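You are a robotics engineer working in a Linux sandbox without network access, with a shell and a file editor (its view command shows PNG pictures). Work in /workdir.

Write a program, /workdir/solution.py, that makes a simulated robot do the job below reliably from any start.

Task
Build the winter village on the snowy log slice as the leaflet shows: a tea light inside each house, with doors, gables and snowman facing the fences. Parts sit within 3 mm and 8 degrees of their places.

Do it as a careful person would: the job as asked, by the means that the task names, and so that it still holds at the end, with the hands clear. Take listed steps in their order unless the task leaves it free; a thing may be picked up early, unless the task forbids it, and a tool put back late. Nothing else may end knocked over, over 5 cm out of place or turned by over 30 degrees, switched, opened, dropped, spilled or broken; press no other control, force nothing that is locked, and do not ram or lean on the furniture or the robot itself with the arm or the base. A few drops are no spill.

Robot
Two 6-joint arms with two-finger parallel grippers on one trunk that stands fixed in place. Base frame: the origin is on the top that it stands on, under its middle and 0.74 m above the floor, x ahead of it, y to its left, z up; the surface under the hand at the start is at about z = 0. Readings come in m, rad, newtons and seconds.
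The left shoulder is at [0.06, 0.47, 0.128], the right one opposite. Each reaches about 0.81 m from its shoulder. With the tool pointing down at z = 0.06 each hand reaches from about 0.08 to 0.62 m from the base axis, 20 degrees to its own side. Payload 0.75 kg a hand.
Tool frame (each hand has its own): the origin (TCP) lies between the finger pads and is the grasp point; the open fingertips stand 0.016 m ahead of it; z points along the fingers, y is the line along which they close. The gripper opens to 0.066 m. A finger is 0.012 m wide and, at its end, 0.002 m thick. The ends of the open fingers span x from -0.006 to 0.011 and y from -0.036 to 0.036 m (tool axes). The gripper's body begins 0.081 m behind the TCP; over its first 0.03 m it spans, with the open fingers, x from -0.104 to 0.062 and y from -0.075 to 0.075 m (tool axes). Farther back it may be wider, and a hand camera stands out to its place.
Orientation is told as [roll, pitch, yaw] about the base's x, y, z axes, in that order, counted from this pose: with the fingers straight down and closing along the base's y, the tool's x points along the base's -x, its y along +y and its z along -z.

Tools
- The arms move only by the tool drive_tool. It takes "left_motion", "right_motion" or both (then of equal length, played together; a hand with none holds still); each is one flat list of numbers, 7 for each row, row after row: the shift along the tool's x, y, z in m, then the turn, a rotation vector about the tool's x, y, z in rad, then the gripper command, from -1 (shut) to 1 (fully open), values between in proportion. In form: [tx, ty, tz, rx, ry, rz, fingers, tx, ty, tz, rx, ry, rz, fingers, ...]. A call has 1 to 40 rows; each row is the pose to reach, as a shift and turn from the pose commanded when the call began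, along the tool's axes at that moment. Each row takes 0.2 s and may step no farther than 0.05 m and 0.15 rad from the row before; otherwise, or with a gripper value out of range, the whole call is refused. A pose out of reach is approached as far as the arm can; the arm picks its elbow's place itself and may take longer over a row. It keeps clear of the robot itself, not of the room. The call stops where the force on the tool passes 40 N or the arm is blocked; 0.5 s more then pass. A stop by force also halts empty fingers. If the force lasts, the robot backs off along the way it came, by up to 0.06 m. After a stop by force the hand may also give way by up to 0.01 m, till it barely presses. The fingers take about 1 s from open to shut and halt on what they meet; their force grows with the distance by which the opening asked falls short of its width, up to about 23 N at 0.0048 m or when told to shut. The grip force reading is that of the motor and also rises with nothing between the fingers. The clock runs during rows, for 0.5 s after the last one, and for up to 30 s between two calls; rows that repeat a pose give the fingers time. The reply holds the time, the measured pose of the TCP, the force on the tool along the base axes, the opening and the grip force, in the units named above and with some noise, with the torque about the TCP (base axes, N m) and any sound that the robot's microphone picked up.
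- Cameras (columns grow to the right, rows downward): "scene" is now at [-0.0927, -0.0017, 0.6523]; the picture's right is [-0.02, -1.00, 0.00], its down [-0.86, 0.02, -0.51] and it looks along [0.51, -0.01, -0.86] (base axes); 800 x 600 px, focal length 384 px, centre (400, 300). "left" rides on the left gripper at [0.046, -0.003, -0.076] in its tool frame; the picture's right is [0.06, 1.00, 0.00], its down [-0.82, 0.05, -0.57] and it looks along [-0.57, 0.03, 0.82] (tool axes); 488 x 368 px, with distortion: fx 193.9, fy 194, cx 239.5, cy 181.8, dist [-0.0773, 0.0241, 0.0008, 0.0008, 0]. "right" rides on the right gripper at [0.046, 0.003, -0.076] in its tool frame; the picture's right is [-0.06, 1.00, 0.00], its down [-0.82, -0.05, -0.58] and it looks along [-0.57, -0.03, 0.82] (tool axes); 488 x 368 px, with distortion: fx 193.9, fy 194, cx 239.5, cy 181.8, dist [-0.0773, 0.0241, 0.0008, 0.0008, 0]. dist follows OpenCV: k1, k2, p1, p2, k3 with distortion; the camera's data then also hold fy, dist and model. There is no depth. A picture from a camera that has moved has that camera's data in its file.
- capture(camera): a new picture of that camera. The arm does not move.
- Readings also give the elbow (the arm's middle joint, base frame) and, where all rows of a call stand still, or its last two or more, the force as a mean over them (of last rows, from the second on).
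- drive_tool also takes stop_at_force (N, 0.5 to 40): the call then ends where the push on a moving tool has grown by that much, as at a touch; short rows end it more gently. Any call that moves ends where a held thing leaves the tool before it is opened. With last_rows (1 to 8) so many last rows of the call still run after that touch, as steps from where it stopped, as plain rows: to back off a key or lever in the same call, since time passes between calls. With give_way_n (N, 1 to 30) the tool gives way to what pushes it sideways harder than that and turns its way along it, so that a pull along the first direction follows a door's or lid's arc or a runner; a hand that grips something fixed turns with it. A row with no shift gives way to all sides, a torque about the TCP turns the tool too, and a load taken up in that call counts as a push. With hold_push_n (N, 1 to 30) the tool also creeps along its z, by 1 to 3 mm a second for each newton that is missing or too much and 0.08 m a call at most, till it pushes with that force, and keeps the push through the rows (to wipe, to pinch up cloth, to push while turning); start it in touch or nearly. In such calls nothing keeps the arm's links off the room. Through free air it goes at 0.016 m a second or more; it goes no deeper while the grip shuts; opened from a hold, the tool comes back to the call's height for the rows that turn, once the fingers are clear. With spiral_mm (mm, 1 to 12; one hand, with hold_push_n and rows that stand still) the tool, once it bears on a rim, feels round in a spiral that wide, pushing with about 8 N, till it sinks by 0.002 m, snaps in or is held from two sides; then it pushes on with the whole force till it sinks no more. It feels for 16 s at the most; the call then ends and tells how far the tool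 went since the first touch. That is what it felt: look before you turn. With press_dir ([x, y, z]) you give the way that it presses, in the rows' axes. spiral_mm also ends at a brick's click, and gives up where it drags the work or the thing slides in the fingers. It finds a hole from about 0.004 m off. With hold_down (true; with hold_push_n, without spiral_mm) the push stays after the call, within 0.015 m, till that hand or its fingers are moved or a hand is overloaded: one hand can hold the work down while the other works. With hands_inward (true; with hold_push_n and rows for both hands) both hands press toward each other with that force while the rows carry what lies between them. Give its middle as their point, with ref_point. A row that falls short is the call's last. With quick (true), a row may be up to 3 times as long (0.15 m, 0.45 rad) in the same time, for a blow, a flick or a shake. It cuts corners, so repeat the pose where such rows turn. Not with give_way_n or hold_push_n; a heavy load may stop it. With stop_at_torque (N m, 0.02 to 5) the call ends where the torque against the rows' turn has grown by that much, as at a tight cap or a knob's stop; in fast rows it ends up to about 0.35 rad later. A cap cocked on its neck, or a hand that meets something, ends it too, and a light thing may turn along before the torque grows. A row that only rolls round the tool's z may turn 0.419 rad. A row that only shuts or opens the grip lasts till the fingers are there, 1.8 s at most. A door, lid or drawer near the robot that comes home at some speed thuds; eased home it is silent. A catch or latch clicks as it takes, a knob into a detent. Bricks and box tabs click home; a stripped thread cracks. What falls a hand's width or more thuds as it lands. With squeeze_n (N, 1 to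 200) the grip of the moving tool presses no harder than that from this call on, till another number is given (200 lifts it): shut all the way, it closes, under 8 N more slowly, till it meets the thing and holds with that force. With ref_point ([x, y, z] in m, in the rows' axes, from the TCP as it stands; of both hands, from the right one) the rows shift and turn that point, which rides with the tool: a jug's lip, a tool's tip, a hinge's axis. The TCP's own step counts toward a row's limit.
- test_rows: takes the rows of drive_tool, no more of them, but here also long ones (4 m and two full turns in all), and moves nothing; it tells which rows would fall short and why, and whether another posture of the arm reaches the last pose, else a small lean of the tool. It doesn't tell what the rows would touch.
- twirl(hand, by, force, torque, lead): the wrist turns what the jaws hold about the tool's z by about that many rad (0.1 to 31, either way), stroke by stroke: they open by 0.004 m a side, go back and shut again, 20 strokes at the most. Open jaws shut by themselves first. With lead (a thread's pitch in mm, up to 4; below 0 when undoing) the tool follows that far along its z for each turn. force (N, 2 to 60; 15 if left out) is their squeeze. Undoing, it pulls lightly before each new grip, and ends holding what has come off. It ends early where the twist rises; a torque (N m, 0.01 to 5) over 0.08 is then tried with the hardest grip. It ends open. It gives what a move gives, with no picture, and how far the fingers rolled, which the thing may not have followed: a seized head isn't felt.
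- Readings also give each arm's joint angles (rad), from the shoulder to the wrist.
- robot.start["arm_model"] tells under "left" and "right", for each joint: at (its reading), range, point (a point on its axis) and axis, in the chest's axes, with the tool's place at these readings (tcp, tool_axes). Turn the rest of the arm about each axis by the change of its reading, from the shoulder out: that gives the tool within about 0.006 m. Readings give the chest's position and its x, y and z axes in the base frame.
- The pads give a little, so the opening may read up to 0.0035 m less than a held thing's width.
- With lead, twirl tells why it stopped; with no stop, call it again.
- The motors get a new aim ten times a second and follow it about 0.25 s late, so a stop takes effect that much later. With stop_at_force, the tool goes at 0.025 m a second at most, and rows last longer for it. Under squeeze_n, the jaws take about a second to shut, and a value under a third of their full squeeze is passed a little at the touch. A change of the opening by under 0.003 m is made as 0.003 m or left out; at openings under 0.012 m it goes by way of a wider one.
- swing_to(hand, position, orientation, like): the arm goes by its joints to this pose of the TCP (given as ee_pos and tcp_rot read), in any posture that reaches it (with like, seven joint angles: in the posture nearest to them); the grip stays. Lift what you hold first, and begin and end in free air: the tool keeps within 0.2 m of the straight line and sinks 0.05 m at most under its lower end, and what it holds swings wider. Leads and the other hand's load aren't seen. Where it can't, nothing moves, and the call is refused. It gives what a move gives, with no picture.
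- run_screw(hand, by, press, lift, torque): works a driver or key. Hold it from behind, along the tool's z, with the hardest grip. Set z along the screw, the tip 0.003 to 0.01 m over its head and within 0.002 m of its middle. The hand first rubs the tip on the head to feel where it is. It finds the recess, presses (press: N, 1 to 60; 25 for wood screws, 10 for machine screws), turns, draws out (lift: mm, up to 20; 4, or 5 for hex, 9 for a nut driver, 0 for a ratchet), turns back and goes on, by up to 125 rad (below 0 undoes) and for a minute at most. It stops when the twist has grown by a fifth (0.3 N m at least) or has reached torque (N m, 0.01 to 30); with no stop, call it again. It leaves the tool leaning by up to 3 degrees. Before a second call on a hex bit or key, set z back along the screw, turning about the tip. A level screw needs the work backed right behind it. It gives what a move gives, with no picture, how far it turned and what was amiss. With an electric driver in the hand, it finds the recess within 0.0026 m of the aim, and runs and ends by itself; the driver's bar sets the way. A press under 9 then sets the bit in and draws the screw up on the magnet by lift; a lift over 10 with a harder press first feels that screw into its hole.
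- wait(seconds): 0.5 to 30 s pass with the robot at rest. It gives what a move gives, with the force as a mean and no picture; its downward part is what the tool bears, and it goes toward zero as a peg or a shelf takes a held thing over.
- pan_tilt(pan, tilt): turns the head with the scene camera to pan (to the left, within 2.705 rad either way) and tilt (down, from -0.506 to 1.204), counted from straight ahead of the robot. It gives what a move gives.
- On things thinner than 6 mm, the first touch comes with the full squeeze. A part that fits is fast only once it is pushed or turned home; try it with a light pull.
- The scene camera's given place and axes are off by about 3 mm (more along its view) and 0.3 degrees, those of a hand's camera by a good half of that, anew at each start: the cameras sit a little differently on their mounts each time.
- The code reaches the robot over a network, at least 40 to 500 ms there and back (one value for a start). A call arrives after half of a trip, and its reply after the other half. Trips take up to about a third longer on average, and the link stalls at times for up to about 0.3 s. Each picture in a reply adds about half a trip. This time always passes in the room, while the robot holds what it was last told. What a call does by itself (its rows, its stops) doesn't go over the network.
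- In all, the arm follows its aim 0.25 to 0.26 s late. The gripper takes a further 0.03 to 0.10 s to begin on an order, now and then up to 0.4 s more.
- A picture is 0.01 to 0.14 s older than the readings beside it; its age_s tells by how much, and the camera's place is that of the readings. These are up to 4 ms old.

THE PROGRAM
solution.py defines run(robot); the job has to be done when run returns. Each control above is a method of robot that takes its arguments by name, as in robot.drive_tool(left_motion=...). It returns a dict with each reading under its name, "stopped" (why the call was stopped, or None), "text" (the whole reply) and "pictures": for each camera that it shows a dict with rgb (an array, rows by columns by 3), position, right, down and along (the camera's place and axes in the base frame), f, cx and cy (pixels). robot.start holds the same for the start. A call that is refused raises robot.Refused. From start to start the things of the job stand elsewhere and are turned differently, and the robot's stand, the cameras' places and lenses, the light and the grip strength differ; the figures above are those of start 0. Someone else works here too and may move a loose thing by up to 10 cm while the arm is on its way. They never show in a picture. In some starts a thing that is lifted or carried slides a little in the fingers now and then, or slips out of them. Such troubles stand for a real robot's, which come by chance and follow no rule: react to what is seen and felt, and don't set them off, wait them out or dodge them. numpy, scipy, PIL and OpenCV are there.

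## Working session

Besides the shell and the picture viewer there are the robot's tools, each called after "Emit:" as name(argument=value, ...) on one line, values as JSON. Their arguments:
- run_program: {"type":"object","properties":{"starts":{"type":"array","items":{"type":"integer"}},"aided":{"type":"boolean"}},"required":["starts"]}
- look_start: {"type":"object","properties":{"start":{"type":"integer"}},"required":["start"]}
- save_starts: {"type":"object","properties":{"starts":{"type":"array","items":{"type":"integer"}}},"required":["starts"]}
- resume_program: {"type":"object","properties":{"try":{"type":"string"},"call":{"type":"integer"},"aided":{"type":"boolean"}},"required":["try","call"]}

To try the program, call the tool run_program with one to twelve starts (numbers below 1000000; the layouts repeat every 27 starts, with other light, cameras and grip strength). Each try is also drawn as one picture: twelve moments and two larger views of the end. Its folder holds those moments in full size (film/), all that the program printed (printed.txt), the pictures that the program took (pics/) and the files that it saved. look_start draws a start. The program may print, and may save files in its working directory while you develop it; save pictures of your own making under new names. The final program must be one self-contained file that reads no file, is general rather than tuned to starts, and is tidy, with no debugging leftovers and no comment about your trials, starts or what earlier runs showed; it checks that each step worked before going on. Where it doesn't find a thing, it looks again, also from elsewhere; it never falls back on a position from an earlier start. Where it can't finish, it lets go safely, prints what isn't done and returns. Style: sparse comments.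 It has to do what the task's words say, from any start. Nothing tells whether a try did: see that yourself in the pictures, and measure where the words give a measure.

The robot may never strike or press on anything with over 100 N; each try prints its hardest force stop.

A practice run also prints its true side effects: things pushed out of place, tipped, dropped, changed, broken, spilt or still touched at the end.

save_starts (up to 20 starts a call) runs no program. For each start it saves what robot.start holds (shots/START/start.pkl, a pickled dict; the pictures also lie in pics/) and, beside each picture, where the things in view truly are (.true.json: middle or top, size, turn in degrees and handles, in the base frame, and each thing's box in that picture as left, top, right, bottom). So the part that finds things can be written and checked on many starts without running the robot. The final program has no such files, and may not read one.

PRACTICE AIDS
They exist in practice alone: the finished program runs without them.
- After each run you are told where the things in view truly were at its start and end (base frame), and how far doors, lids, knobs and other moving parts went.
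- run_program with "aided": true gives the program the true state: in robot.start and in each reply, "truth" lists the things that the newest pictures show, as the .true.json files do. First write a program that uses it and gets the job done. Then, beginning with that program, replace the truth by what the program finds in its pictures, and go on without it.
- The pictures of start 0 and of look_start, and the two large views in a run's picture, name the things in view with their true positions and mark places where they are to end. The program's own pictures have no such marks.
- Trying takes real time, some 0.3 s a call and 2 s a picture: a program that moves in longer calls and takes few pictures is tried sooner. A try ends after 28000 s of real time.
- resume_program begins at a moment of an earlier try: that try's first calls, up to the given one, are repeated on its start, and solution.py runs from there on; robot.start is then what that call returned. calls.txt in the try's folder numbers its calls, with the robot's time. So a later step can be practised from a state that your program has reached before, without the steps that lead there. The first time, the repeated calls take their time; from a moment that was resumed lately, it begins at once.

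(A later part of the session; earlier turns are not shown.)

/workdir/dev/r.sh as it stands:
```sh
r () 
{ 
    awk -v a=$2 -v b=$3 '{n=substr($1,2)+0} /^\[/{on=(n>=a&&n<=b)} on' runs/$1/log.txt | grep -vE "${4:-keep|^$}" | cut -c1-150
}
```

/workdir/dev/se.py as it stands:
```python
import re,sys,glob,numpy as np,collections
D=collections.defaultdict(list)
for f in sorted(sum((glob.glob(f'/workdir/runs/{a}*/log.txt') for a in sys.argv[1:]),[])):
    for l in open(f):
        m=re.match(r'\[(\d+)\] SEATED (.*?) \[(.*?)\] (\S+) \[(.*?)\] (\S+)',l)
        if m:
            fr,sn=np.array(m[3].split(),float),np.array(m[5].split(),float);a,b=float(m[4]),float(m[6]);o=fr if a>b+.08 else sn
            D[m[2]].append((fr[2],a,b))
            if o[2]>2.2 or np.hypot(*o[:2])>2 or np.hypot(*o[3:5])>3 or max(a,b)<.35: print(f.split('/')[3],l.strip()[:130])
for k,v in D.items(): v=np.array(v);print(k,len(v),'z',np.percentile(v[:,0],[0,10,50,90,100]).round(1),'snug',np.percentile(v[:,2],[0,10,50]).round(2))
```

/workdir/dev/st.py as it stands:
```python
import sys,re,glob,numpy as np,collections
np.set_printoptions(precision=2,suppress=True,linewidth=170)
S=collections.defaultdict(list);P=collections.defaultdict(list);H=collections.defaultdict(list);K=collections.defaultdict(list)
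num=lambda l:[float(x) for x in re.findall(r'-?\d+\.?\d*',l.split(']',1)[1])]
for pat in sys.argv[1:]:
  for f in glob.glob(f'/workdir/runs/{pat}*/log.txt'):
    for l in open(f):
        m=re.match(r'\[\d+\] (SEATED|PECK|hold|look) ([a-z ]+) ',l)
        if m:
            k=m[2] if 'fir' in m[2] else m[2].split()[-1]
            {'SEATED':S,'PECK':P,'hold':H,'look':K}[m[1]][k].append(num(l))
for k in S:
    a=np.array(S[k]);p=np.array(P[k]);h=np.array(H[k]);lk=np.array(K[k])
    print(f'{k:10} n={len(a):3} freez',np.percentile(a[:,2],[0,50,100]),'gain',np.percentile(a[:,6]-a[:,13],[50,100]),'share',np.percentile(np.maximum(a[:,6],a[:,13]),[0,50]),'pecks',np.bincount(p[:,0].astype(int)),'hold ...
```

Emit:
run_program(starts=[93,94,95,96,97,98,99,100])

```text
start 93: the program ran to its end; ended at 1209 s after 710 calls; force stops 0; side effects: none; picture: runs/022_start93/film.png
truly, at the start (base frame, m): snowy log slice middle [0.33, 0.0, 0.027], turned -90.0 degrees; battery tea light middle [0.118, 0.299, 0.018], turned 61.0 degrees; red cottage middle [0.478, 0.407, 0.03], turned 166.0 degrees; red gabled roof middle [0.42, -0.355, 0.032], turned -85.0 degrees; battery tea light middle [0.144, 0.024, 0.024], turned -97.0 degrees; white chapel middle [0.403, 0.277, 0.035], turned 74.0 degrees; white gabled roof middle [0.45, -0.285, 0.032], turned -3.0 degrees; battery tea light middle [0.144, -0.074, 0.024], turned -135.0 degrees; blue cottage middle [0.356, 0.351, 0.035], turned 167.0 degrees; blue gabled roof middle [0.313, -0.385, 0.032], turned -137.0 degrees; clock tower middle [0.425, 0.195, 0.058], turned -90.0 degrees; tower spire middle [0.4, -0.188, 0.041], turned -24.0 degrees; green village fir middle [0.287, 0.277, 0.055],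 turned 55.0 degrees; green village fir middle [0.31, 0.205, 0.055], turned -90.0 degrees; teal village fir middle [0.37, -0.263, 0.043], turned -44.0 degrees; picket fence middle [0.21, -0.255, 0.029], turned -90.0 degrees
truly, at the end (base frame, m): snowy log slice middle [0.33, 0.0, 0.027], turned -90.0 degrees; red cottage middle [0.348, 0.088, 0.059], turned -90.0 degrees; red gabled roof middle [0.349, 0.088, 0.095], turned -90.0 degrees; white chapel middle [0.389, 0.012, 0.059], turned -90.0 degrees; white gabled roof middle [0.389, 0.013, 0.095], turned 90.0 degrees; blue cottage middle [0.346, -0.095, 0.059], turned -90.0 degrees; blue gabled roof middle [0.347, -0.094, 0.095], turned -89.0 degrees; clock tower middle [0.396, -0.042, 0.078], turned -90.0 degrees; tower spire middle [0.396, -0.042, 0.143], turned -1.0 degrees; green village fir middle [0.292, 0.112, 0.075], turned 34.0 degrees; green village fir middle [0.404, 0.068, 0.075], turned 90.0 degrees; teal village fir middle [0.286, -0.108, 0.063], turned -172.0 degrees; picket fence middle [0.257, -0.048, 0.049], turned -90.0 degrees; picket fence middle [0.256, 0.048, 0.049], turned -90.0 degrees; little snowman middle [0.308, 0.022, 0.06], turned -95.0 degrees; model street lantern middle [0.312, -0.03, 0.069], turned -92.0 degrees
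[711] clutter 326
END calls 711 wall 1529 in calls 1449

start 94: the program ran to its end; ended at 1188 s after 786 calls; force stops 0; side effects: none; picture: runs/022_start94/film.png
truly, at the start (base frame, m): snowy log slice middle [0.33, 0.0, 0.027], turned -90.0 degrees; battery tea light middle [0.204, 0.419, 0.023], turned 108.0 degrees; red cottage middle [0.43, 0.377, 0.035], turned -104.0 degrees; red gabled roof middle [0.42, -0.355, 0.032], turned -85.0 degrees; battery tea light middle [0.208, 0.208, 0.03], turned 148.0 degrees; white chapel middle [0.386, 0.272, 0.035], turned -158.0 degrees; white gabled roof middle [0.39, -0.267, 0.032], turned 95.0 degrees; battery tea light middle [0.146, 0.113, 0.024], turned -176.0 degrees; blue cottage middle [0.329, 0.412, 0.032], turned 137.0 degrees; blue gabled roof middle [0.27, -0.416, 0.027], turned -98.0 degrees; clock tower middle [0.425, 0.195, 0.058], turned -90.0 degrees; tower spire middle [0.38, -0.2, 0.041], turned -65.0 degrees; green village fir middle [0.32, 0.275, 0.055], turned -90.0 degrees; green village fir middle [0.277, 0.212, 0.055], turned -135.0 degrees; teal village fir middle [0.565, -0.338, 0.012], turned -104.0 degrees; picket fence middle [0.21, -0.255, 0.029], turned -90.0 degrees
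truly, at the end (base frame, m): snowy log slice middle [0.33, 0.0, 0.027], turned -90.0 degrees; red cottage middle [0.347, 0.089, 0.059], turned -90.0 degrees; red gabled roof middle [0.347, 0.089, 0.095], turned -90.0 degrees; white chapel middle [0.388, 0.012, 0.059], turned -90.0 degrees; white gabled roof middle [0.387, 0.011, 0.095], turned 90.0 degrees; blue cottage middle [0.347, -0.093, 0.059], turned -90.0 degrees; blue gabled roof middle [0.347, -0.093, 0.095], turned 90.0 degrees; clock tower middle [0.396, -0.042, 0.078], turned -90.0 degrees; tower spire middle [0.396, -0.041, 0.143], turned 0.0 degrees; green village fir middle [0.292, 0.112, 0.075], turned -131.0 degrees; green village fir middle [0.404, 0.068, 0.075], turned 64.0 degrees; teal village fir middle [0.286, -0.108, 0.063], turned 90.0 degrees; picket fence middle [0.256, -0.047, 0.049], turned -90.0 degrees; picket fence middle [0.256, 0.049, 0.049], turned -90.0 degrees; little snowman middle [0.307, 0.022, 0.06], turned -89.0 degrees; model street lantern middle [0.312, -0.03, 0.069], turned -99.0 degrees
[787] clutter 322
END calls 787 wall 1539 in calls 1452

start 95: the program ran to its end; ended at 469 s after 282 calls; force stops 0; side effects: wv roof0 is still touched; picture: runs/022_start95/film.png
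truly, at the start (base frame, m): snowy log slice middle [0.33, 0.0, 0.027], turned -90.0 degrees; battery tea light middle [0.207, 0.339, 0.03], turned -87.0 degrees; red cottage middle [0.4, 0.418, 0.03], turned 1.0 degrees; red gabled roof middle [0.432, -0.36, 0.032], turned -165.0 degrees; battery tea light middle [0.146, 0.207, 0.024], turned -168.0 degrees; white chapel middle [0.468, 0.308, 0.035], turned 175.0 degrees; white gabled roof middle [0.433, -0.274, 0.032], turned -85.0 degrees; battery tea light middle [0.265, 0.269, 0.03], turned -7.0 degrees; blue cottage middle [0.307, 0.398, 0.035], turned -64.0 degrees; blue gabled roof middle [0.32, -0.414, 0.028], turned 164.0 degrees; clock tower middle [0.422, 0.215, 0.058], turned -105.0 degrees; tower spire middle [0.384, -0.189, 0.041], turned -13.0 degrees; green village fir middle [0.396, 0.3, 0.055], turned 94.0 degrees; green village fir middle [0.351, 0.193, 0.055], turned 175.0 degrees; teal village fir middle [0.312, -0.304, 0.043], turned 113.0 degrees; picket fence middle [0.21, -0.255, 0.029], turned -90.0 degrees
truly, at the end (base frame, m): snowy log slice middle [0.33, 0.0, 0.027], turned -90.0 degrees; battery tea light middle [0.389, 0.011, 0.05], turned -47.0 degrees; red cottage middle [0.348, 0.088, 0.059], turned -89.0 degrees; red gabled roof middle [0.357, 0.086, 0.149], turned 90.0 degrees; battery tea light middle [0.346, -0.094, 0.05], turned -49.0 degrees; white chapel middle [0.389, 0.011, 0.059], turned -90.0 degrees; white gabled roof middle [0.433, -0.274, 0.032], turned -85.0 degrees; battery tea light middle [0.349, 0.088, 0.05], turned -16.0 degrees; blue cottage middle [0.346, -0.095, 0.059], turned -90.0 degrees; blue gabled roof middle [0.32, -0.414, 0.027], turned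 164.0 degrees; clock tower middle [0.422, 0.215, 0.058], turned -105.0 degrees; tower spire middle [0.384, -0.189, 0.041], turned -13.0 degrees; green village fir middle [0.396, 0.3, 0.055], turned 94.0 degrees; green village fir middle [0.351, 0.193, 0.055], turned 175.0 degrees; teal village fir middle [0.312, -0.304, 0.043], turned 113.0 degrees; picket fence middle [0.21, -0.255, 0.029], turned -90.0 degrees
IndexError: boolean index did not match indexed array along axis 0; size of axis is 600 but size of corresponding boolean axis is 368
END calls 283 wall 611 in calls 565

start 96: the program ran to its end; ended at 954 s after 642 calls; force stops 0; side effects: none; picture: runs/022_start96/film.png
truly, at the start (base frame, m): snowy log slice middle [0.33, 0.0, 0.027], turned -90.0 degrees; battery tea light middle [0.127, 0.336, 0.018], turned -6.0 degrees; red cottage middle [0.382, 0.353, 0.035], turned 13.0 degrees; red gabled roof middle [0.471, -0.418, 0.026], turned 98.0 degrees; battery tea light middle [0.145, 0.073, 0.024], turned -71.0 degrees; white chapel middle [0.467, 0.286, 0.035], turned -148.0 degrees; white gabled roof middle [0.402, -0.275, 0.032], turned 102.0 degrees; battery tea light middle [0.144, 0.243, 0.024], turned -59.0 degrees; blue cottage middle [0.294, 0.345, 0.035], turned -95.0 degrees; blue gabled roof middle [0.279, -0.359, 0.032], turned 7.0 degrees; clock tower middle [0.363, 0.19, 0.058], turned 22.0 degrees; tower spire middle [0.278, -0.19, 0.041], turned -162.0 degrees; green village fir middle [0.375, 0.286, 0.055], turned -9.0 degrees; green village fir middle [0.31, 0.205, 0.055], turned -90.0 degrees; teal village fir middle [0.367, -0.384, 0.043], turned -30.0 degrees; picket fence middle [0.21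, -0.255, 0.029], turned -90.0 degrees
truly, at the end (base frame, m): snowy log slice middle [0.33, 0.0, 0.027], turned -90.0 degrees; red cottage middle [0.348, 0.088, 0.059], turned -90.0 degrees; red gabled roof middle [0.348, 0.088, 0.095], turned -90.0 degrees; white chapel middle [0.388, 0.012, 0.059], turned -90.0 degrees; white gabled roof middle [0.389, 0.013, 0.095], turned 90.0 degrees; blue cottage middle [0.347, -0.094, 0.059], turned -90.0 degrees; blue gabled roof middle [0.347, -0.094, 0.095], turned 90.0 degrees; clock tower middle [0.396, -0.042, 0.078], turned -89.0 degrees; tower spire middle [0.397, -0.042, 0.143], turned -89.0 degrees; green village fir middle [0.404, 0.068, 0.075], turned -30.0 degrees; green village fir middle [0.292, 0.112, 0.075], turned -112.0 degrees; teal village fir middle [0.286, -0.108, 0.063], turned 21.0 degrees; picket fence middle [0.256, -0.047, 0.049], turned -90.0 degrees; picket fence middle [0.256, 0.048, 0.049], turned -90.0 degrees; little snowman middle [0.307, 0.022, 0.06], turned -89.0 degrees; model street lantern middle [0.312, -0.03, 0.069], turned -51.0 degrees
[643] clutter 465
END calls 643 wall 1249 in calls 1163

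start 97: the program ran to its end; ended at 959 s after 619 calls; force stops 0; side effects: none; picture: runs/022_start97/film.png
truly, at the start (base frame, m): snowy log slice middle [0.33, 0.0, 0.027], turned -90.0 degrees; battery tea light middle [0.143, 0.359, 0.024], turned 85.0 degrees; red cottage middle [0.432, 0.383, 0.035], turned 5.0 degrees; red gabled roof middle [0.448, -0.417, 0.026], turned -2.0 degrees; battery tea light middle [0.142, 0.16, 0.023], turned -150.0 degrees; white chapel middle [0.45, 0.252, 0.035], turned -84.0 degrees; white gabled roof middle [0.385, -0.262, 0.032], turned -60.0 degrees; battery tea light middle [0.248, 0.235, 0.03], turned -171.0 degrees; blue cottage middle [0.301, 0.379, 0.035], turned 134.0 degrees; blue gabled roof middle [0.288, -0.377, 0.032], turned -61.0 degrees; clock tower middle [0.425, 0.195, 0.058], turned -90.0 degrees; tower spire middle [0.43, -0.185, 0.041], turned -70.0 degrees; green village fir middle [0.364, 0.244, 0.055], turned 91.0 degrees; green village fir middle [0.31, 0.205, 0.055], turned -90.0 degrees; teal village fir middle [0.276, -0.292, 0.043], turned -140.0 degrees; picket fence middle [0.21, -0.255, 0.029], turned -90.0 degrees
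truly, at the end (base frame, m): snowy log slice middle [0.33, 0.0, 0.027], turned -90.0 degrees; red cottage middle [0.348, 0.088, 0.059], turned -90.0 degrees; red gabled roof middle [0.348, 0.088, 0.095], turned -90.0 degrees; white chapel middle [0.389, 0.012, 0.059], turned -90.0 degrees; white gabled roof middle [0.389, 0.013, 0.095], turned -90.0 degrees; blue cottage middle [0.346, -0.094, 0.059], turned -90.0 degrees; blue gabled roof middle [0.346, -0.094, 0.095], turned 90.0 degrees; clock tower middle [0.396, -0.042, 0.078], turned -90.0 degrees; tower spire middle [0.396, -0.042, 0.143], turned 0.0 degrees; green village fir middle [0.404, 0.068, 0.075], turned 91.0 degrees; green village fir middle [0.292, 0.112, 0.075], turned -114.0 degrees; teal village fir middle [0.286, -0.108, 0.063], turned 84.0 degrees; picket fence middle [0.257, -0.047, 0.049], turned -90.0 degrees; picket fence middle [0.257, 0.049, 0.049], turned -90.0 degrees; little snowman middle [0.308, 0.022, 0.06], turned -90.0 degrees; model street lantern middle [0.312, -0.03, 0.069], turned -107.0 degrees
[620] clutter 386
END calls 620 wall 1329 in calls 1260

start 98: the program ran to its end; ended at 953 s after 665 calls; force stops 0; side effects: none; picture: runs/022_start98/film.png
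truly, at the start (base frame, m): snowy log slice middle [0.33, 0.0, 0.027], turned -90.0 degrees; battery tea light middle [0.223, 0.383, 0.03], turned -60.0 degrees; red cottage middle [0.403, 0.39, 0.035], turned -169.0 degrees; red gabled roof middle [0.381, -0.411, 0.029], turned -117.0 degrees; battery tea light middle [0.163, 0.078, 0.03], turned 16.0 degrees; white chapel middle [0.394, 0.268, 0.035], turned 53.0 degrees; white gabled roof middle [0.42, -0.265, 0.032], turned -100.0 degrees; battery tea light middle [0.143, 0.263, 0.024], turned 49.0 degrees; blue cottage middle [0.278, 0.311, 0.035], turned 65.0 degrees; blue gabled roof middle [0.271, -0.348, 0.032], turned 140.0 degrees; clock tower middle [0.425, 0.195, 0.058], turned -90.0 degrees; tower spire middle [0.43, -0.185, 0.041], turned -70.0 degrees; green village fir middle [0.6, 0.24, 0.014], turned 91.0 degrees; green village fir middle [0.28, 0.218, 0.055], turned -57.0 degrees; teal village fir middle [0.347, -0.316, 0.043], turned -133.0 degrees; picket fence middle [0.21, -0.255, 0.029], turned -90.0 degrees
truly, at the end (base frame, m): snowy log slice middle [0.33, 0.0, 0.027], turned -90.0 degrees; red cottage middle [0.348, 0.089, 0.059], turned -90.0 degrees; red gabled roof middle [0.347, 0.089, 0.095], turned 90.0 degrees; white chapel middle [0.389, 0.012, 0.059], turned -90.0 degrees; white gabled roof middle [0.389, 0.012, 0.095], turned -90.0 degrees; blue cottage middle [0.346, -0.094, 0.059], turned -90.0 degrees; blue gabled roof middle [0.346, -0.094, 0.095], turned -90.0 degrees; clock tower middle [0.396, -0.042, 0.078], turned -90.0 degrees; tower spire middle [0.397, -0.041, 0.143], turned 0.0 degrees; green village fir middle [0.292, 0.112, 0.075], turned 149.0 degrees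; green village fir middle [0.405, 0.068, 0.075], turned 147.0 degrees; teal village fir middle [0.286, -0.108, 0.063], turned 93.0 degrees; picket fence middle [0.256, -0.047, 0.049], turned -90.0 degrees; picket fence middle [0.256, 0.048, 0.049], turned -90.0 degrees; little snowman middle [0.308, 0.022, 0.06], turned -89.0 degrees; model street lantern middle [0.312, -0.03, 0.069], turned -106.0 degrees
[666] clutter 421
END calls 666 wall 1301 in calls 1229

start 99: the program ran to its end; ended at 952 s after 626 calls; force stops 0; side effects: none; picture: runs/022_start99/film.png
truly, at the start (base frame, m): snowy log slice middle [0.33, 0.0, 0.027], turned -90.0 degrees; battery tea light middle [0.177, 0.317, 0.03], turned -91.0 degrees; red cottage middle [0.428, 0.421, 0.03], turned 121.0 degrees; red gabled roof middle [0.42, -0.355, 0.032], turned -85.0 degrees; battery tea light middle [0.131, 0.19, 0.018], turned 95.0 degrees; white chapel middle [0.46, 0.291, 0.035], turned 97.0 degrees; white gabled roof middle [0.42, -0.265, 0.032], turned -100.0 degrees; battery tea light middle [0.174, 0.109, 0.03], turned 95.0 degrees; blue cottage middle [0.339, 0.392, 0.035], turned 55.0 degrees; blue gabled roof middle [0.333, -0.321, 0.032], turned 84.0 degrees; clock tower middle [0.419, 0.218, 0.058], turned -108.0 degrees; tower spire middle [0.373, -0.188, 0.041], turned -138.0 degrees; green village fir middle [0.378, 0.312, 0.055], turned -111.0 degrees; green village fir middle [0.31, 0.205, 0.055], turned -90.0 degrees; teal village fir middle [0.489, -0.352, 0.031], turned -29.0 degrees; picket fence middle [0.21, -0.255, 0.029], turned -90.0 degrees
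truly, at the end (base frame, m): snowy log slice middle [0.33, 0.0, 0.027], turned -90.0 degrees; red cottage middle [0.349, 0.088, 0.059], turned -90.0 degrees; red gabled roof middle [0.349, 0.088, 0.095], turned 90.0 degrees; white chapel middle [0.388, 0.012, 0.059], turned -90.0 degrees; white gabled roof middle [0.388, 0.011, 0.095], turned -90.0 degrees; blue cottage middle [0.347, -0.094, 0.059], turned -90.0 degrees; blue gabled roof middle [0.347, -0.094, 0.095], turned 90.0 degrees; clock tower middle [0.396, -0.042, 0.078], turned -91.0 degrees; tower spire middle [0.396, -0.042, 0.143], turned -91.0 degrees; green village fir middle [0.293, 0.112, 0.075], turned -167.0 degrees; green village fir middle [0.405, 0.068, 0.075], turned 91.0 degrees; teal village fir middle [0.286, -0.108, 0.063], turned 26.0 degrees; picket fence middle [0.257, 0.049, 0.049], turned -90.0 degrees; picket fence middle [0.256, -0.047, 0.049], turned -90.0 degrees; little snowman middle [0.308, 0.022, 0.06], turned -93.0 degrees; model street lantern middle [0.312, -0.03, 0.069], turned -58.0 degrees
[627] clutter 267
END calls 627 wall 1262 in calls 1188

start 100: the program ran to its end; ended at 985 s after 590 calls; force stops 0; side effects: none; picture: runs/022_start100/film.png
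truly, at the start (base frame, m): snowy log slice middle [0.33, 0.0, 0.027], turned -90.0 degrees; battery tea light middle [0.188, 0.324, 0.03], turned -122.0 degrees; red cottage middle [0.502, 0.382, 0.031], turned -64.0 degrees; red gabled roof middle [0.39, -0.392, 0.032], turned 73.0 degrees; battery tea light middle [0.123, 0.169, 0.018], turned -100.0 degrees; white chapel middle [0.406, 0.366, 0.035], turned -131.0 degrees; white gabled roof middle [0.42, -0.265, 0.032], turned -100.0 degrees; battery tea light middle [0.177, 0.06, 0.03], turned -35.0 degrees; blue cottage middle [0.281, 0.315, 0.035], turned -132.0 degrees; blue gabled roof middle [0.302, -0.387, 0.032], turned 94.0 degrees; clock tower middle [0.425, 0.195, 0.058], turned -90.0 degrees; tower spire middle [0.423, -0.204, 0.041], turned -92.0 degrees; green village fir middle [0.358, 0.283, 0.055], turned -177.0 degrees; green village fir middle [0.276, 0.206, 0.055], turned -96.0 degrees; teal village fir middle [0.344, -0.297, 0.043], turned 57.0 degrees; picket fence middle [0.21, -0.255, 0.029], turned -90.0 degrees
truly, at the end (base frame, m): snowy log slice middle [0.33, 0.0, 0.027], turned -90.0 degrees; red cottage middle [0.349, 0.089, 0.059], turned -90.0 degrees; red gabled roof middle [0.349, 0.089, 0.095], turned -90.0 degrees; white chapel middle [0.389, 0.013, 0.059], turned -90.0 degrees; white gabled roof middle [0.389, 0.013, 0.095], turned -90.0 degrees; blue cottage middle [0.347, -0.093, 0.059], turned -90.0 degrees; blue gabled roof middle [0.347, -0.093, 0.095], turned 90.0 degrees; clock tower middle [0.396, -0.042, 0.078], turned -91.0 degrees; tower spire middle [0.397, -0.042, 0.143], turned -1.0 degrees; green village fir middle [0.405, 0.068, 0.075], turned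 168.0 degrees; green village fir middle [0.292, 0.112, 0.075], turned 62.0 degrees; teal village fir middle [0.286, -0.108, 0.063], turned 87.0 degrees; picket fence middle [0.256, 0.049, 0.049], turned -90.0 degrees; picket fence middle [0.256, -0.048, 0.049], turned -90.0 degrees; little snowman middle [0.307, 0.022, 0.06], turned -89.0 degrees; model street lantern middle [0.312, -0.03, 0.069], turned -46.0 degrees
[591] clutter 504
END calls 591 wall 1298 in calls 1220
```

```bash
cd /workdir; for d in runs/022*; do echo $d; grep -B1 -E "Setback|Not done" $d/log.txt | grep -v "^--" | cut -c1-150; done; python dev/st.py 022 | tail -30; python dev/se.py 022
```

```text
runs/022_start100
runs/022_start93
[545] SEATED snowman [0.4 0.3 -0.0 -0.2 -0.4 -4.9] 0.48 [0.3 0.3 -0.1 -0.1 -0.0 -4.9] 0.48
Setback: the snowman does not sit in its place
runs/022_start94
[157] look white house [-2.0 -0.5 0.1 0.0 0.0 0.5] 0.01 0.01 329.82
Setback: the white house is no longer where it was
[306] PLAN 7 white roof 2.69 True right 51.40 65.40 <389.5 -270.0 63.7 yaw 94.3 tilt 14.4> <388.0 11.3 102.3 yaw 89.3 tilt 14.3>
Setback: stopped in row 10 (right hand): the held thing left the tool; the commanded pose is now the measured one
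runs/022_start95
[243] village [329.2 -1.1 42.3 0.0 -0.2 0.0] 0.36
Setback: the red house is no longer in its place
runs/022_start96
[94] PLAN 2 tea light 4.87 True right 57.00 49.00 <140.7 72.4 36.2 yaw 158.4 tilt 12.0> <343.8 -93.1 62.3 yaw -14.9 tilt 29.9>
Setback: no free way for the hand
runs/022_start97
runs/022_start98
runs/022_start99
light      n= 28 freez [-1.2 -0.6  0.6] gain [0.01 0.04] share [0.58 0.8 ] pecks [24] hold [0.41 0.69] look [0.68 0.73 0.79]
house      n= 30 freez [-1.5  -0.45  0.1 ] gain [0.   0.02] share [0.61 0.73] pecks [24  2] hold [0.51 0.72] look [0.62 0.7  0.75]
roof       n= 46 freez [0.4 1.4 2.4] gain [0.01 0.09] share [0.56 0.61] pecks [21  2] hold [0.41 0.7 ] look [0.71 0.76 0.84]
tower      n=  7 freez [-2.9 -2.   3.1] gain [0.03 0.06] share [0.7  0.73] pecks [7 1] hold [0.65 0.77] look [0.67 0.78 0.79]
spire      n= 15 freez [-1.7  0.3  1.1] gain [0.   0.02] share [0.59 0.65] pecks [7] hold [0.43 0.52] look [0.69 0.71 0.72]
green fir  n= 31 freez [-3.3  0.4  1.4] gain [0.03 0.27] share [0.47 0.58] pecks [16  3] hold [0.37 0.56] look [0.3  0.36 0.42]
teal fir   n= 15 freez [-1.5 -0.5  0.3] gain [0.02 0.05] share [0.53 0.62] pecks [7] hold [0.51 0.6 ] look [0.45 0.5  0.55]
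lamp       n= 15 freez [-0.9 -0.7  2.7] gain [0.   0.03] share [0.51 0.55] pecks [7] hold [0.55 0.62] look [0.5  0.52 0.53]
snowman    n= 20 freez [-0.6 -0.   0.7] gain [0.   0.01] share [0.41 0.47] pecks [9] hold [0.37 0.48] look [0.41 0.46 0.5 ]
fence      n= 28 freez [0.  0.5 1.2] gain [0.   0.02] share [0.33 0.39] pecks [14  1] hold [0.39 0.49] look [0.41 0.47 0.51]
022_start100 [402] SEATED green fir [0.5 -0.0 -0.7 2.2 -2.5 1.5] 0.51 [0.2 0.1 0.0 0.1 -0.0 0.2] 0.39
022_start93 [433] SEATED green fir [1.2 0.3 -1.6 2.3 -2.3 -6.7] 0.65 [0.3 0.1 0.0 0.1 0.0 -0.4] 0.48
022_start94 [566] SEATED green fir [1.1 1.0 -2.5 1.9 -3.5 0.4] 0.66 [0.0 0.3 -0.1 0.0 -0.1 -0.0] 0.39
022_start96 [455] SEATED green fir [1.6 0.4 -1.6 1.8 -3.3 0.6] 0.53 [0.3 0.3 0.0 -0.1 -0.1 0.1] 0.42
022_start96 [643] SEATED fence [-0.7 0.1 0.0 -0.6 2.5 0.2] 0.34 [-0.1 0.1 -0.0 -0.1 0.0 0.3] 0.33
022_start96 [643] SEATED fence [0.7 -0.1 0.7 -0.9 -1.8 0.4] 0.33 [0.3 0.1 0.2 -0.1 -0.1 0.4] 0.33
022_start97 [435] SEATED green fir [1.9 0.4 -3.3 1.7 -2.8 -1.5] 0.54 [0.1 -0.0 -0.1 -0.2 -0.1 -0.4] 0.42
022_start98 [294] SEATED blue roof [-0.1 -0.3 2.4 1.8 -1.1 -0.2] 0.64 [0.2 0.1 0.2 0.6 -0.1 -0.0] 0.55
022_start98 [467] SEATED green fir [3.0 0.6 -2.3 -0.8 0.7 0.1] 0.52 [-0.0 0.1 -0.3 0.0 0.1 -0.1] 0.40
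022_start98 [469] SEATED green fir [2.1 0.9 -1.8 -0.0 0.3 0.5] 0.51 [0.6 0.2 -0.3 0.1 0.3 -0.4] 0.38
022_start99 [421] SEATED green fir [2.0 0.2 -0.8 -0.9 -1.2 -4.3] 0.56 [0.2 0.2 -0.0 -0.2 -0.1 -0.1] 0.44
tea light 28 z [-1.2 -1.  -0.6  0.   0.6] snug [0.57 0.61 0.78]
red house 10 z [-0.7 -0.7 -0.4 -0.1  0. ] snug [0.7  0.72 0.74]
white house 10 z [-1.5 -1.  -0.4 -0.2 -0.2] snug [0.6  0.6  0.68]
blue house 10 z [-1.1 -1.1 -0.6 -0.1  0.1] snug [0.67 0.69 0.73]
red roof 16 z [0.6 0.7 1.  1.6 1.8] snug [0.56 0.58 0.64]
white roof 15 z [0.4 0.7 1.2 2.  2.2] snug [0.57 0.57 0.61]
blue roof 15 z [0.8 1.3 1.8 2.2 2.4] snug [0.51 0.52 0.6 ]
tower 7 z [-2.9 -2.5 -2.   2.   3.1] snug [0.69 0.69 0.71]
spire 15 z [-1.7 -1.2  0.3  0.9  1.1] snug [0.59 0.6  0.65]
green fir 31 z [-3.3 -1.8  0.4  1.1  1.4] snug [0.38 0.4  0.52]
teal fir 15 z [-1.5 -1.3 -0.5  0.1  0.3] snug [0.51 0.56 0.61]
lamp 15 z [-0.9 -0.9 -0.7  0.7  2.7] snug [0.51 0.52 0.55]
snowman 20 z [-0.6 -0.4 -0.   0.6  0.7] snug [0.41 0.44 0.48]
fence 28 z [0.  0.2 0.5 0.9 1.2] snug [0.33 0.35 0.38]
```

```bash
cd /workdir && source dev/r.sh; r 022_start95 222 283 "keep|settle" | head -30; echo; r 022_start93 505 712 "keep|settle|lower|village|SEATED [^s]|fence" | head -50; cat dev/ovs.py; cat dev/h5.py; cat dev/cache2.py | head -30
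```

```text
[222] look blue house [-0.1 0.4 0.3 -0.0 0.0 0.4] 0.73 0.73 231.25
[222] orient blue house -1994.44 <347.2 -94.2 36.1 yaw 0.5 tilt 0.4>
[222] SEATED blue house [0.0 -0.5 -0.7 -0.1 0.4 0.3] 0.73 [-0.2 -0.4 -0.5 0.1 0.1 0.5] 0.73
[222] PLAN 6 red roof 7.01 True right 66.00 65.00 <439.8 -358.9 34.7 yaw 14.0 tilt 30.0> <348.8 80.8 98.3 yaw -89.7 tilt 29.9>
[225] look red roof [0.6 0.4 2.8 -0.0 0.0 0.7] 0.88 0.88 92.72
[227] look red roof [0.3 -0.3 1.2 0.0 0.0 -0.2] 0.90 0.90 108.17
[230] grip red roof [-0.3 0.0 -1.2 -0.2 -0.2 0.2] 50.20 51.00
[232] hold red roof [0.2 0.1 -0.4 0.0 0.4 0.2] 0.89 [0.0 0.1 -0.6 0.0 1.4 0.2] 0.88 new
[232] PLAN 6 red roof 5.07 True right 51.20 65.20 <437.7 -359.3 61.9 yaw 14.9 tilt 31.0> <348.6 81.8 97.0 yaw -89.5 tilt 29.8>
[234] hold red roof [0.2 0.3 -0.3 -0.2 0.3 -0.1] 0.51 [0.0 0.3 -0.2 -0.2 0.6 -0.2] 0.52 new
[234] village [329.2 -0.8 42.6 0.0 -0.1 0.1] 0.71
[236] hold red roof [0.2 0.3 -0.4 -0.2 0.2 -0.2] 0.41 [2.6 1.6 -0.6 3.3 -7.3 1.7] 0.27 same
[236] village [329.2 -1.0 42.5 -0.0 -0.2 0.0] 0.76
[237] lower 2 4.50 3.56 1.80 False [348.6 86.1]
[238] lower 1 8.50 3.72 3.30 True [349.0 86.4]
[239] lower 11 8.50 4.47 2.80 False [349.3 87.9]
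[240] lower 2 12.50 4.46 4.60 True [349.3 88.0]
[241] lower 11 12.50 6.40 5.00 True [349.9 87.9]
[243] hold red roof [0.5 0.5 -1.4 -0.4 -0.1 -0.3] 0.31 [-14.0 -2.6 15.7 -1.8 -8.2 -0.8] 0.45 new
[243] SLID
[243] village [329.2 -1.1 42.3 0.0 -0.2 0.0] 0.36
Setback: the red house is no longer in its place
[247] find village 0.77 <328.0 -0.7 42.0 yaw 0.1 tilt 0.0>
[281] find village 0.70 <328.6 -0.3 42.1 yaw -0.0 tilt 0.0>
[281] SEATED red house [0.0 0.4 -0.0 0.4 -0.2 0.6] 0.73 [-0.0 0.3 -0.0 0.2 -0.1 0.6] 0.73
[281] SEATED white house [0.6 -0.3 -0.3 0.3 -0.3 -0.3] 0.63 [0.5 -0.3 -0.2 0.1 -0.1 -0.3] 0.63
[281] SEATED blue house [-0.3 -0.8 -0.1 0.0 0.1 -0.0] 0.75 [-0.2 -0.7 -0.1 0.1 0.0 -0.0] 0.76
[281] clutter 255
[281] PLAN 6 red roof 6.35 True right 51.20 65.20 <298.7 -431.5 219.8 yaw 0.1 tilt 0.4> <352.0 81.0 117.2 yaw -89.7 tilt 38.6>
Traceback (most recent call last):

[506] look snowman [-0.3 0.6 -0.1 0.0 -0.0 3.0] 0.61 0.61 160.33
[509] look snowman [-0.2 0.8 -0.3 -0.0 -0.0 0.6] 0.60 0.60 205.42
[513] grip snowman [0.2 0.8 0.1 -0.9 0.9 0.1] 24.80 25.40
[515] hold snowman [-0.5 0.2 -0.4 -0.8 -0.2 0.4] 0.50 [-0.5 0.2 -0.6 -1.0 -0.3 -0.1] 0.49 new
[515] PLAN 15 snowman 2.80 True right 25.80 39.80 <143.2 -269.3 58.8 yaw -61.6 tilt 16.3> <308.3 21.7 66.1 yaw 74.6 tilt 15.9>
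[517] hold snowman [-0.4 0.1 -0.3 -0.8 0.2 0.2] 0.42 [-0.4 0.2 -0.5 -1.4 0.1 -1.0] 0.42 new
[519] hold snowman [-0.6 0.1 -0.3 -0.8 -0.1 0.2] 0.48 [-0.4 0.2 -0.7 -1.4 -0.5 -1.3] 0.47 same
[531] hold snowman [0.2 0.2 -0.9 -0.5 2.0 0.6] 0.47 [1.3 0.2 -1.4 -0.2 4.2 1.7] 0.47 same
[531] PECK snowman 0 [0.1 1.1 -0.2 -0.0 -0.2 -0.1] [308.5 23.1] 10 [-0.3 -1.4 0.4 -2.2 0.9 -6.1]
[535] orient snowman 0.00 <307.8 19.9 32.7 yaw -126.3 tilt 2.2>
[537] look snowman [0.7 0.5 -0.0 1.7 -0.9 -0.1] 0.49 0.49 103.28
[537] orient snowman -2.27 <308.9 21.2 32.7 yaw -0.4 tilt 0.5>
[539] look snowman [-1.5 0.6 -0.0 0.0 0.0 -4.1] 0.49 0.49 151.15
[539] orient snowman -6.13 <307.5 21.7 32.6 yaw -148.4 tilt 0.5>
[541] look snowman [1.4 -0.7 0.0 -0.0 -0.0 0.3] 0.51 0.51 136.91
[541] orient snowman -27.48 <308.9 21.0 32.6 yaw -10.1 tilt 0.5>
[541] SEATED snowman [0.4 0.4 0.5 -0.2 -1.2 -5.2] 0.52 [0.1 0.5 0.3 -0.1 -0.2 -4.8] 0.52
[543] look snowman [0.0 -0.8 0.2 -0.0 0.0 1.0] 0.43 0.43 163.49
[543] SEATED snowman [0.4 0.2 0.2 -0.2 -0.5 -4.8] 0.48 [0.2 0.3 0.2 -0.1 -0.1 -4.7] 0.49
[545] look snowman [-0.8 0.4 0.1 0.0 0.0 0.2] 0.53 0.53 123.94
[545] SEATED snowman [0.4 0.3 -0.0 -0.2 -0.4 -4.9] 0.48 [0.3 0.3 -0.1 -0.1 -0.0 -4.9] 0.48
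Setback: the snowman does not sit in its place
[583] SEATED spire [-0.0 -0.2 0.9 0.4 0.7 -1.7] 0.61 [-0.0 -0.1 0.6 0.2 0.1 -1.5] 0.61
[583] clutter 302
[583] SEATED snowman [0.1 0.2 -0.1 -0.1 0.5 -4.9] 0.45 [0.2 0.2 -0.1 -0.0 0.2 -4.7] 0.45
[585] look snowman [-0.0 -0.1 0.2 -0.0 0.0 -0.8] 0.41 0.41 169.95
[585] SEATED snowman [0.2 0.2 -0.1 -0.5 0.5 -5.3] 0.44 [0.3 0.2 -0.0 -0.1 0.2 -5.0] 0.44
[587] look snowman [0.1 -1.0 0.2 0.0 0.0 -0.3] 0.50 0.50 163.76
[587] SEATED snowman [0.3 0.2 -0.1 -0.1 0.6 -5.4] 0.45 [0.3 0.3 -0.1 0.0 0.3 -5.2] 0.45
[587] PLAN 15 snowman 4.25 True right 47.40 39.40 <309.4 23.3 66.6 yaw 69.6 tilt 7.5> <308.9 23.1 66.6 yaw 74.8 tilt 7.6>
[590] look snowman [-0.7 -0.4 0.1 -0.0 0.0 1.1] 0.46 0.46 144.66
[594] look snowman [-0.2 -0.2 -0.1 -0.0 -0.0 0.4] 0.45 0.45 182.72
[598] grip snowman [-1.4 0.0 -2.6 -0.1 -0.2 -0.2] 24.80 25.40
[600] hold snowman [-0.1 0.3 -0.1 0.9 -0.4 -0.2] 0.49 [-0.3 0.3 0.3 1.0 -0.3 -0.1] 0.49 new
[600] PLAN 15 snowman 2.77 True right 25.80 39.80 <307.3 20.3 86.8 yaw 70.7 tilt 6.7> <309.1 22.0 63.8 yaw 76.2 tilt 7.0>
[602] hold snowman [-0.1 0.3 -0.0 1.0 -0.4 -0.1] 0.46 [-0.1 0.2 -0.1 1.3 -0.4 1.4] 0.46 same
[606] hold snowman [-0.1 0.3 -0.0 1.0 -0.4 -0.1] 0.52 [-0.1 0.2 -0.2 1.1 -0.6 -0.1] 0.53 same
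[613] hold snowman [0.4 0.3 -0.4 0.6 0.7 -0.3] 0.48 [0.8 0.1 -0.7 1.0 1.5 -0.6] 0.48 same
[613] PECK snowman 0 [-0.2 -0.6 0.1 -0.7 -0.6 -0.1] [308.6 22.2] 10 [-0.3 -1.2 -0.1 -1.2 1.5 -0.0]
[617] orient snowman 0.00 <307.9 20.1 32.4 yaw -132.1 tilt 2.0>
[619] look snowman [-0.2 0.6 -0.0 1.4 -1.4 -0.1] 0.48 0.48 111.47
[619] orient snowman -2.79 <308.4 21.4 32.4 yaw -6.2 tilt 0.1>
[621] look snowman [-1.1 0.3 -0.0 0.0 0.0 1.3] 0.47 0.47 145.71
[621] orient snowman -8.06 <307.3 21.7 32.4 yaw -143.0 tilt 0.1>
[623] look snowman [1.1 -0.4 0.1 -0.0 -0.0 0.1] 0.54 0.54 138.58
[623] orient snowman -47.00 <308.5 21.3 32.4 yaw -4.9 tilt 0.1>
[623] SEATED snowman [-0.0 0.3 0.6 -0.4 -1.0 -4.6] 0.53 [-0.2 0.4 0.4 -0.2 -0.3 -4.2] 0.53
[711] SEATED spire [0.1 -0.2 0.9 0.3 0.4 -1.7] 0.62 [0.1 -0.2 0.7 0.2 0.1 -1.4] 0.61
[711] SEATED snowman [-0.0 0.5 -0.3 0.1 0.2 -3.5] 0.44 [0.0 0.5 -0.2 -0.1 0.1 -3.4] 0.44
[711] clutter 326
import sys,glob,cv2,numpy as np
# usage: ovs.py RUN start:n,n,n start:n ...
I=[]
for a in sys.argv[2:]:
    s,ns=a.split(':')
    for n in ns.split(','):
        for f in sorted(glob.glob(f'/workdir/runs/{sys.argv[1]}_start{s}/ov/{int(n):04d}_*.jpg')): I.append(cv2.resize(cv2.imread(f),None,fx=1.25,fy=1.25,interpolation=cv2.INTER_CUBIC))
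n=min(5,len(I));I+=[I[0]*0]*(-len(I)%n)
cv2.imwrite('/workdir/pics/ov.jpg',np.vstack([np.hstack(I[i:i+n]) for i in range(0,len(I),n)]))
from ch import *
import sys
run,ns,c,r=sys.argv[1],eval(sys.argv[2]),eval(sys.argv[3]),float(sys.argv[4]);I=[];lib.note=lambda *a:None
for e in allev(run):
    if e['n'] in ns:
        sc,p=mkscene(e);v=mkview(e);sc.register(v)
        I.append(tag(draw(v,[q.body for q in sc.parts]+sc.slice(),n=380,gain=1.1,c=c,r=r),e['id']+e['who'][0]))
sheet(I,4)
# replays a run and stores the arguments of every route that failed
import sys,os,pickle,importlib.util,copy,numpy as np
from dv import Replay,Done
run=sys.argv[1];os.makedirs('/tmp/rp',exist_ok=True);os.chdir('/tmp/rp')
sp=importlib.util.spec_from_file_location('prog',f'/workdir/runs/{run}/prog.py');P=importlib.util.module_from_spec(sp);sp.loader.exec_module(P)
R=Replay(run);E=[];P.note=lambda *a:None;P.print=lambda *a:None
rt=P.route
def route(arm,goal,relief):
    try: return rt(arm,goal,relief)
    except P.Setback:
        E.append(dict(n=R.i,arm=arm.name,q=arm.q,errors=arm.errors,width=arm.width,opening=arm.opening,held=(arm.held.kind,arm.held.in_hand) if arm.held else None,goal=goal,heights=relief.heights));raise
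P.route=route
try: P._main(R)
except Done as e: print(e)
pickle.dump(E,open(f'/tmp/route_{run}.pkl','wb'));print(run,len(E))
```

```bash
cd /workdir && python dev/ovs.py 022 95:232,234,236,243 93:515,519,531,606,613,623 && echo ok
```

```text
ok
```

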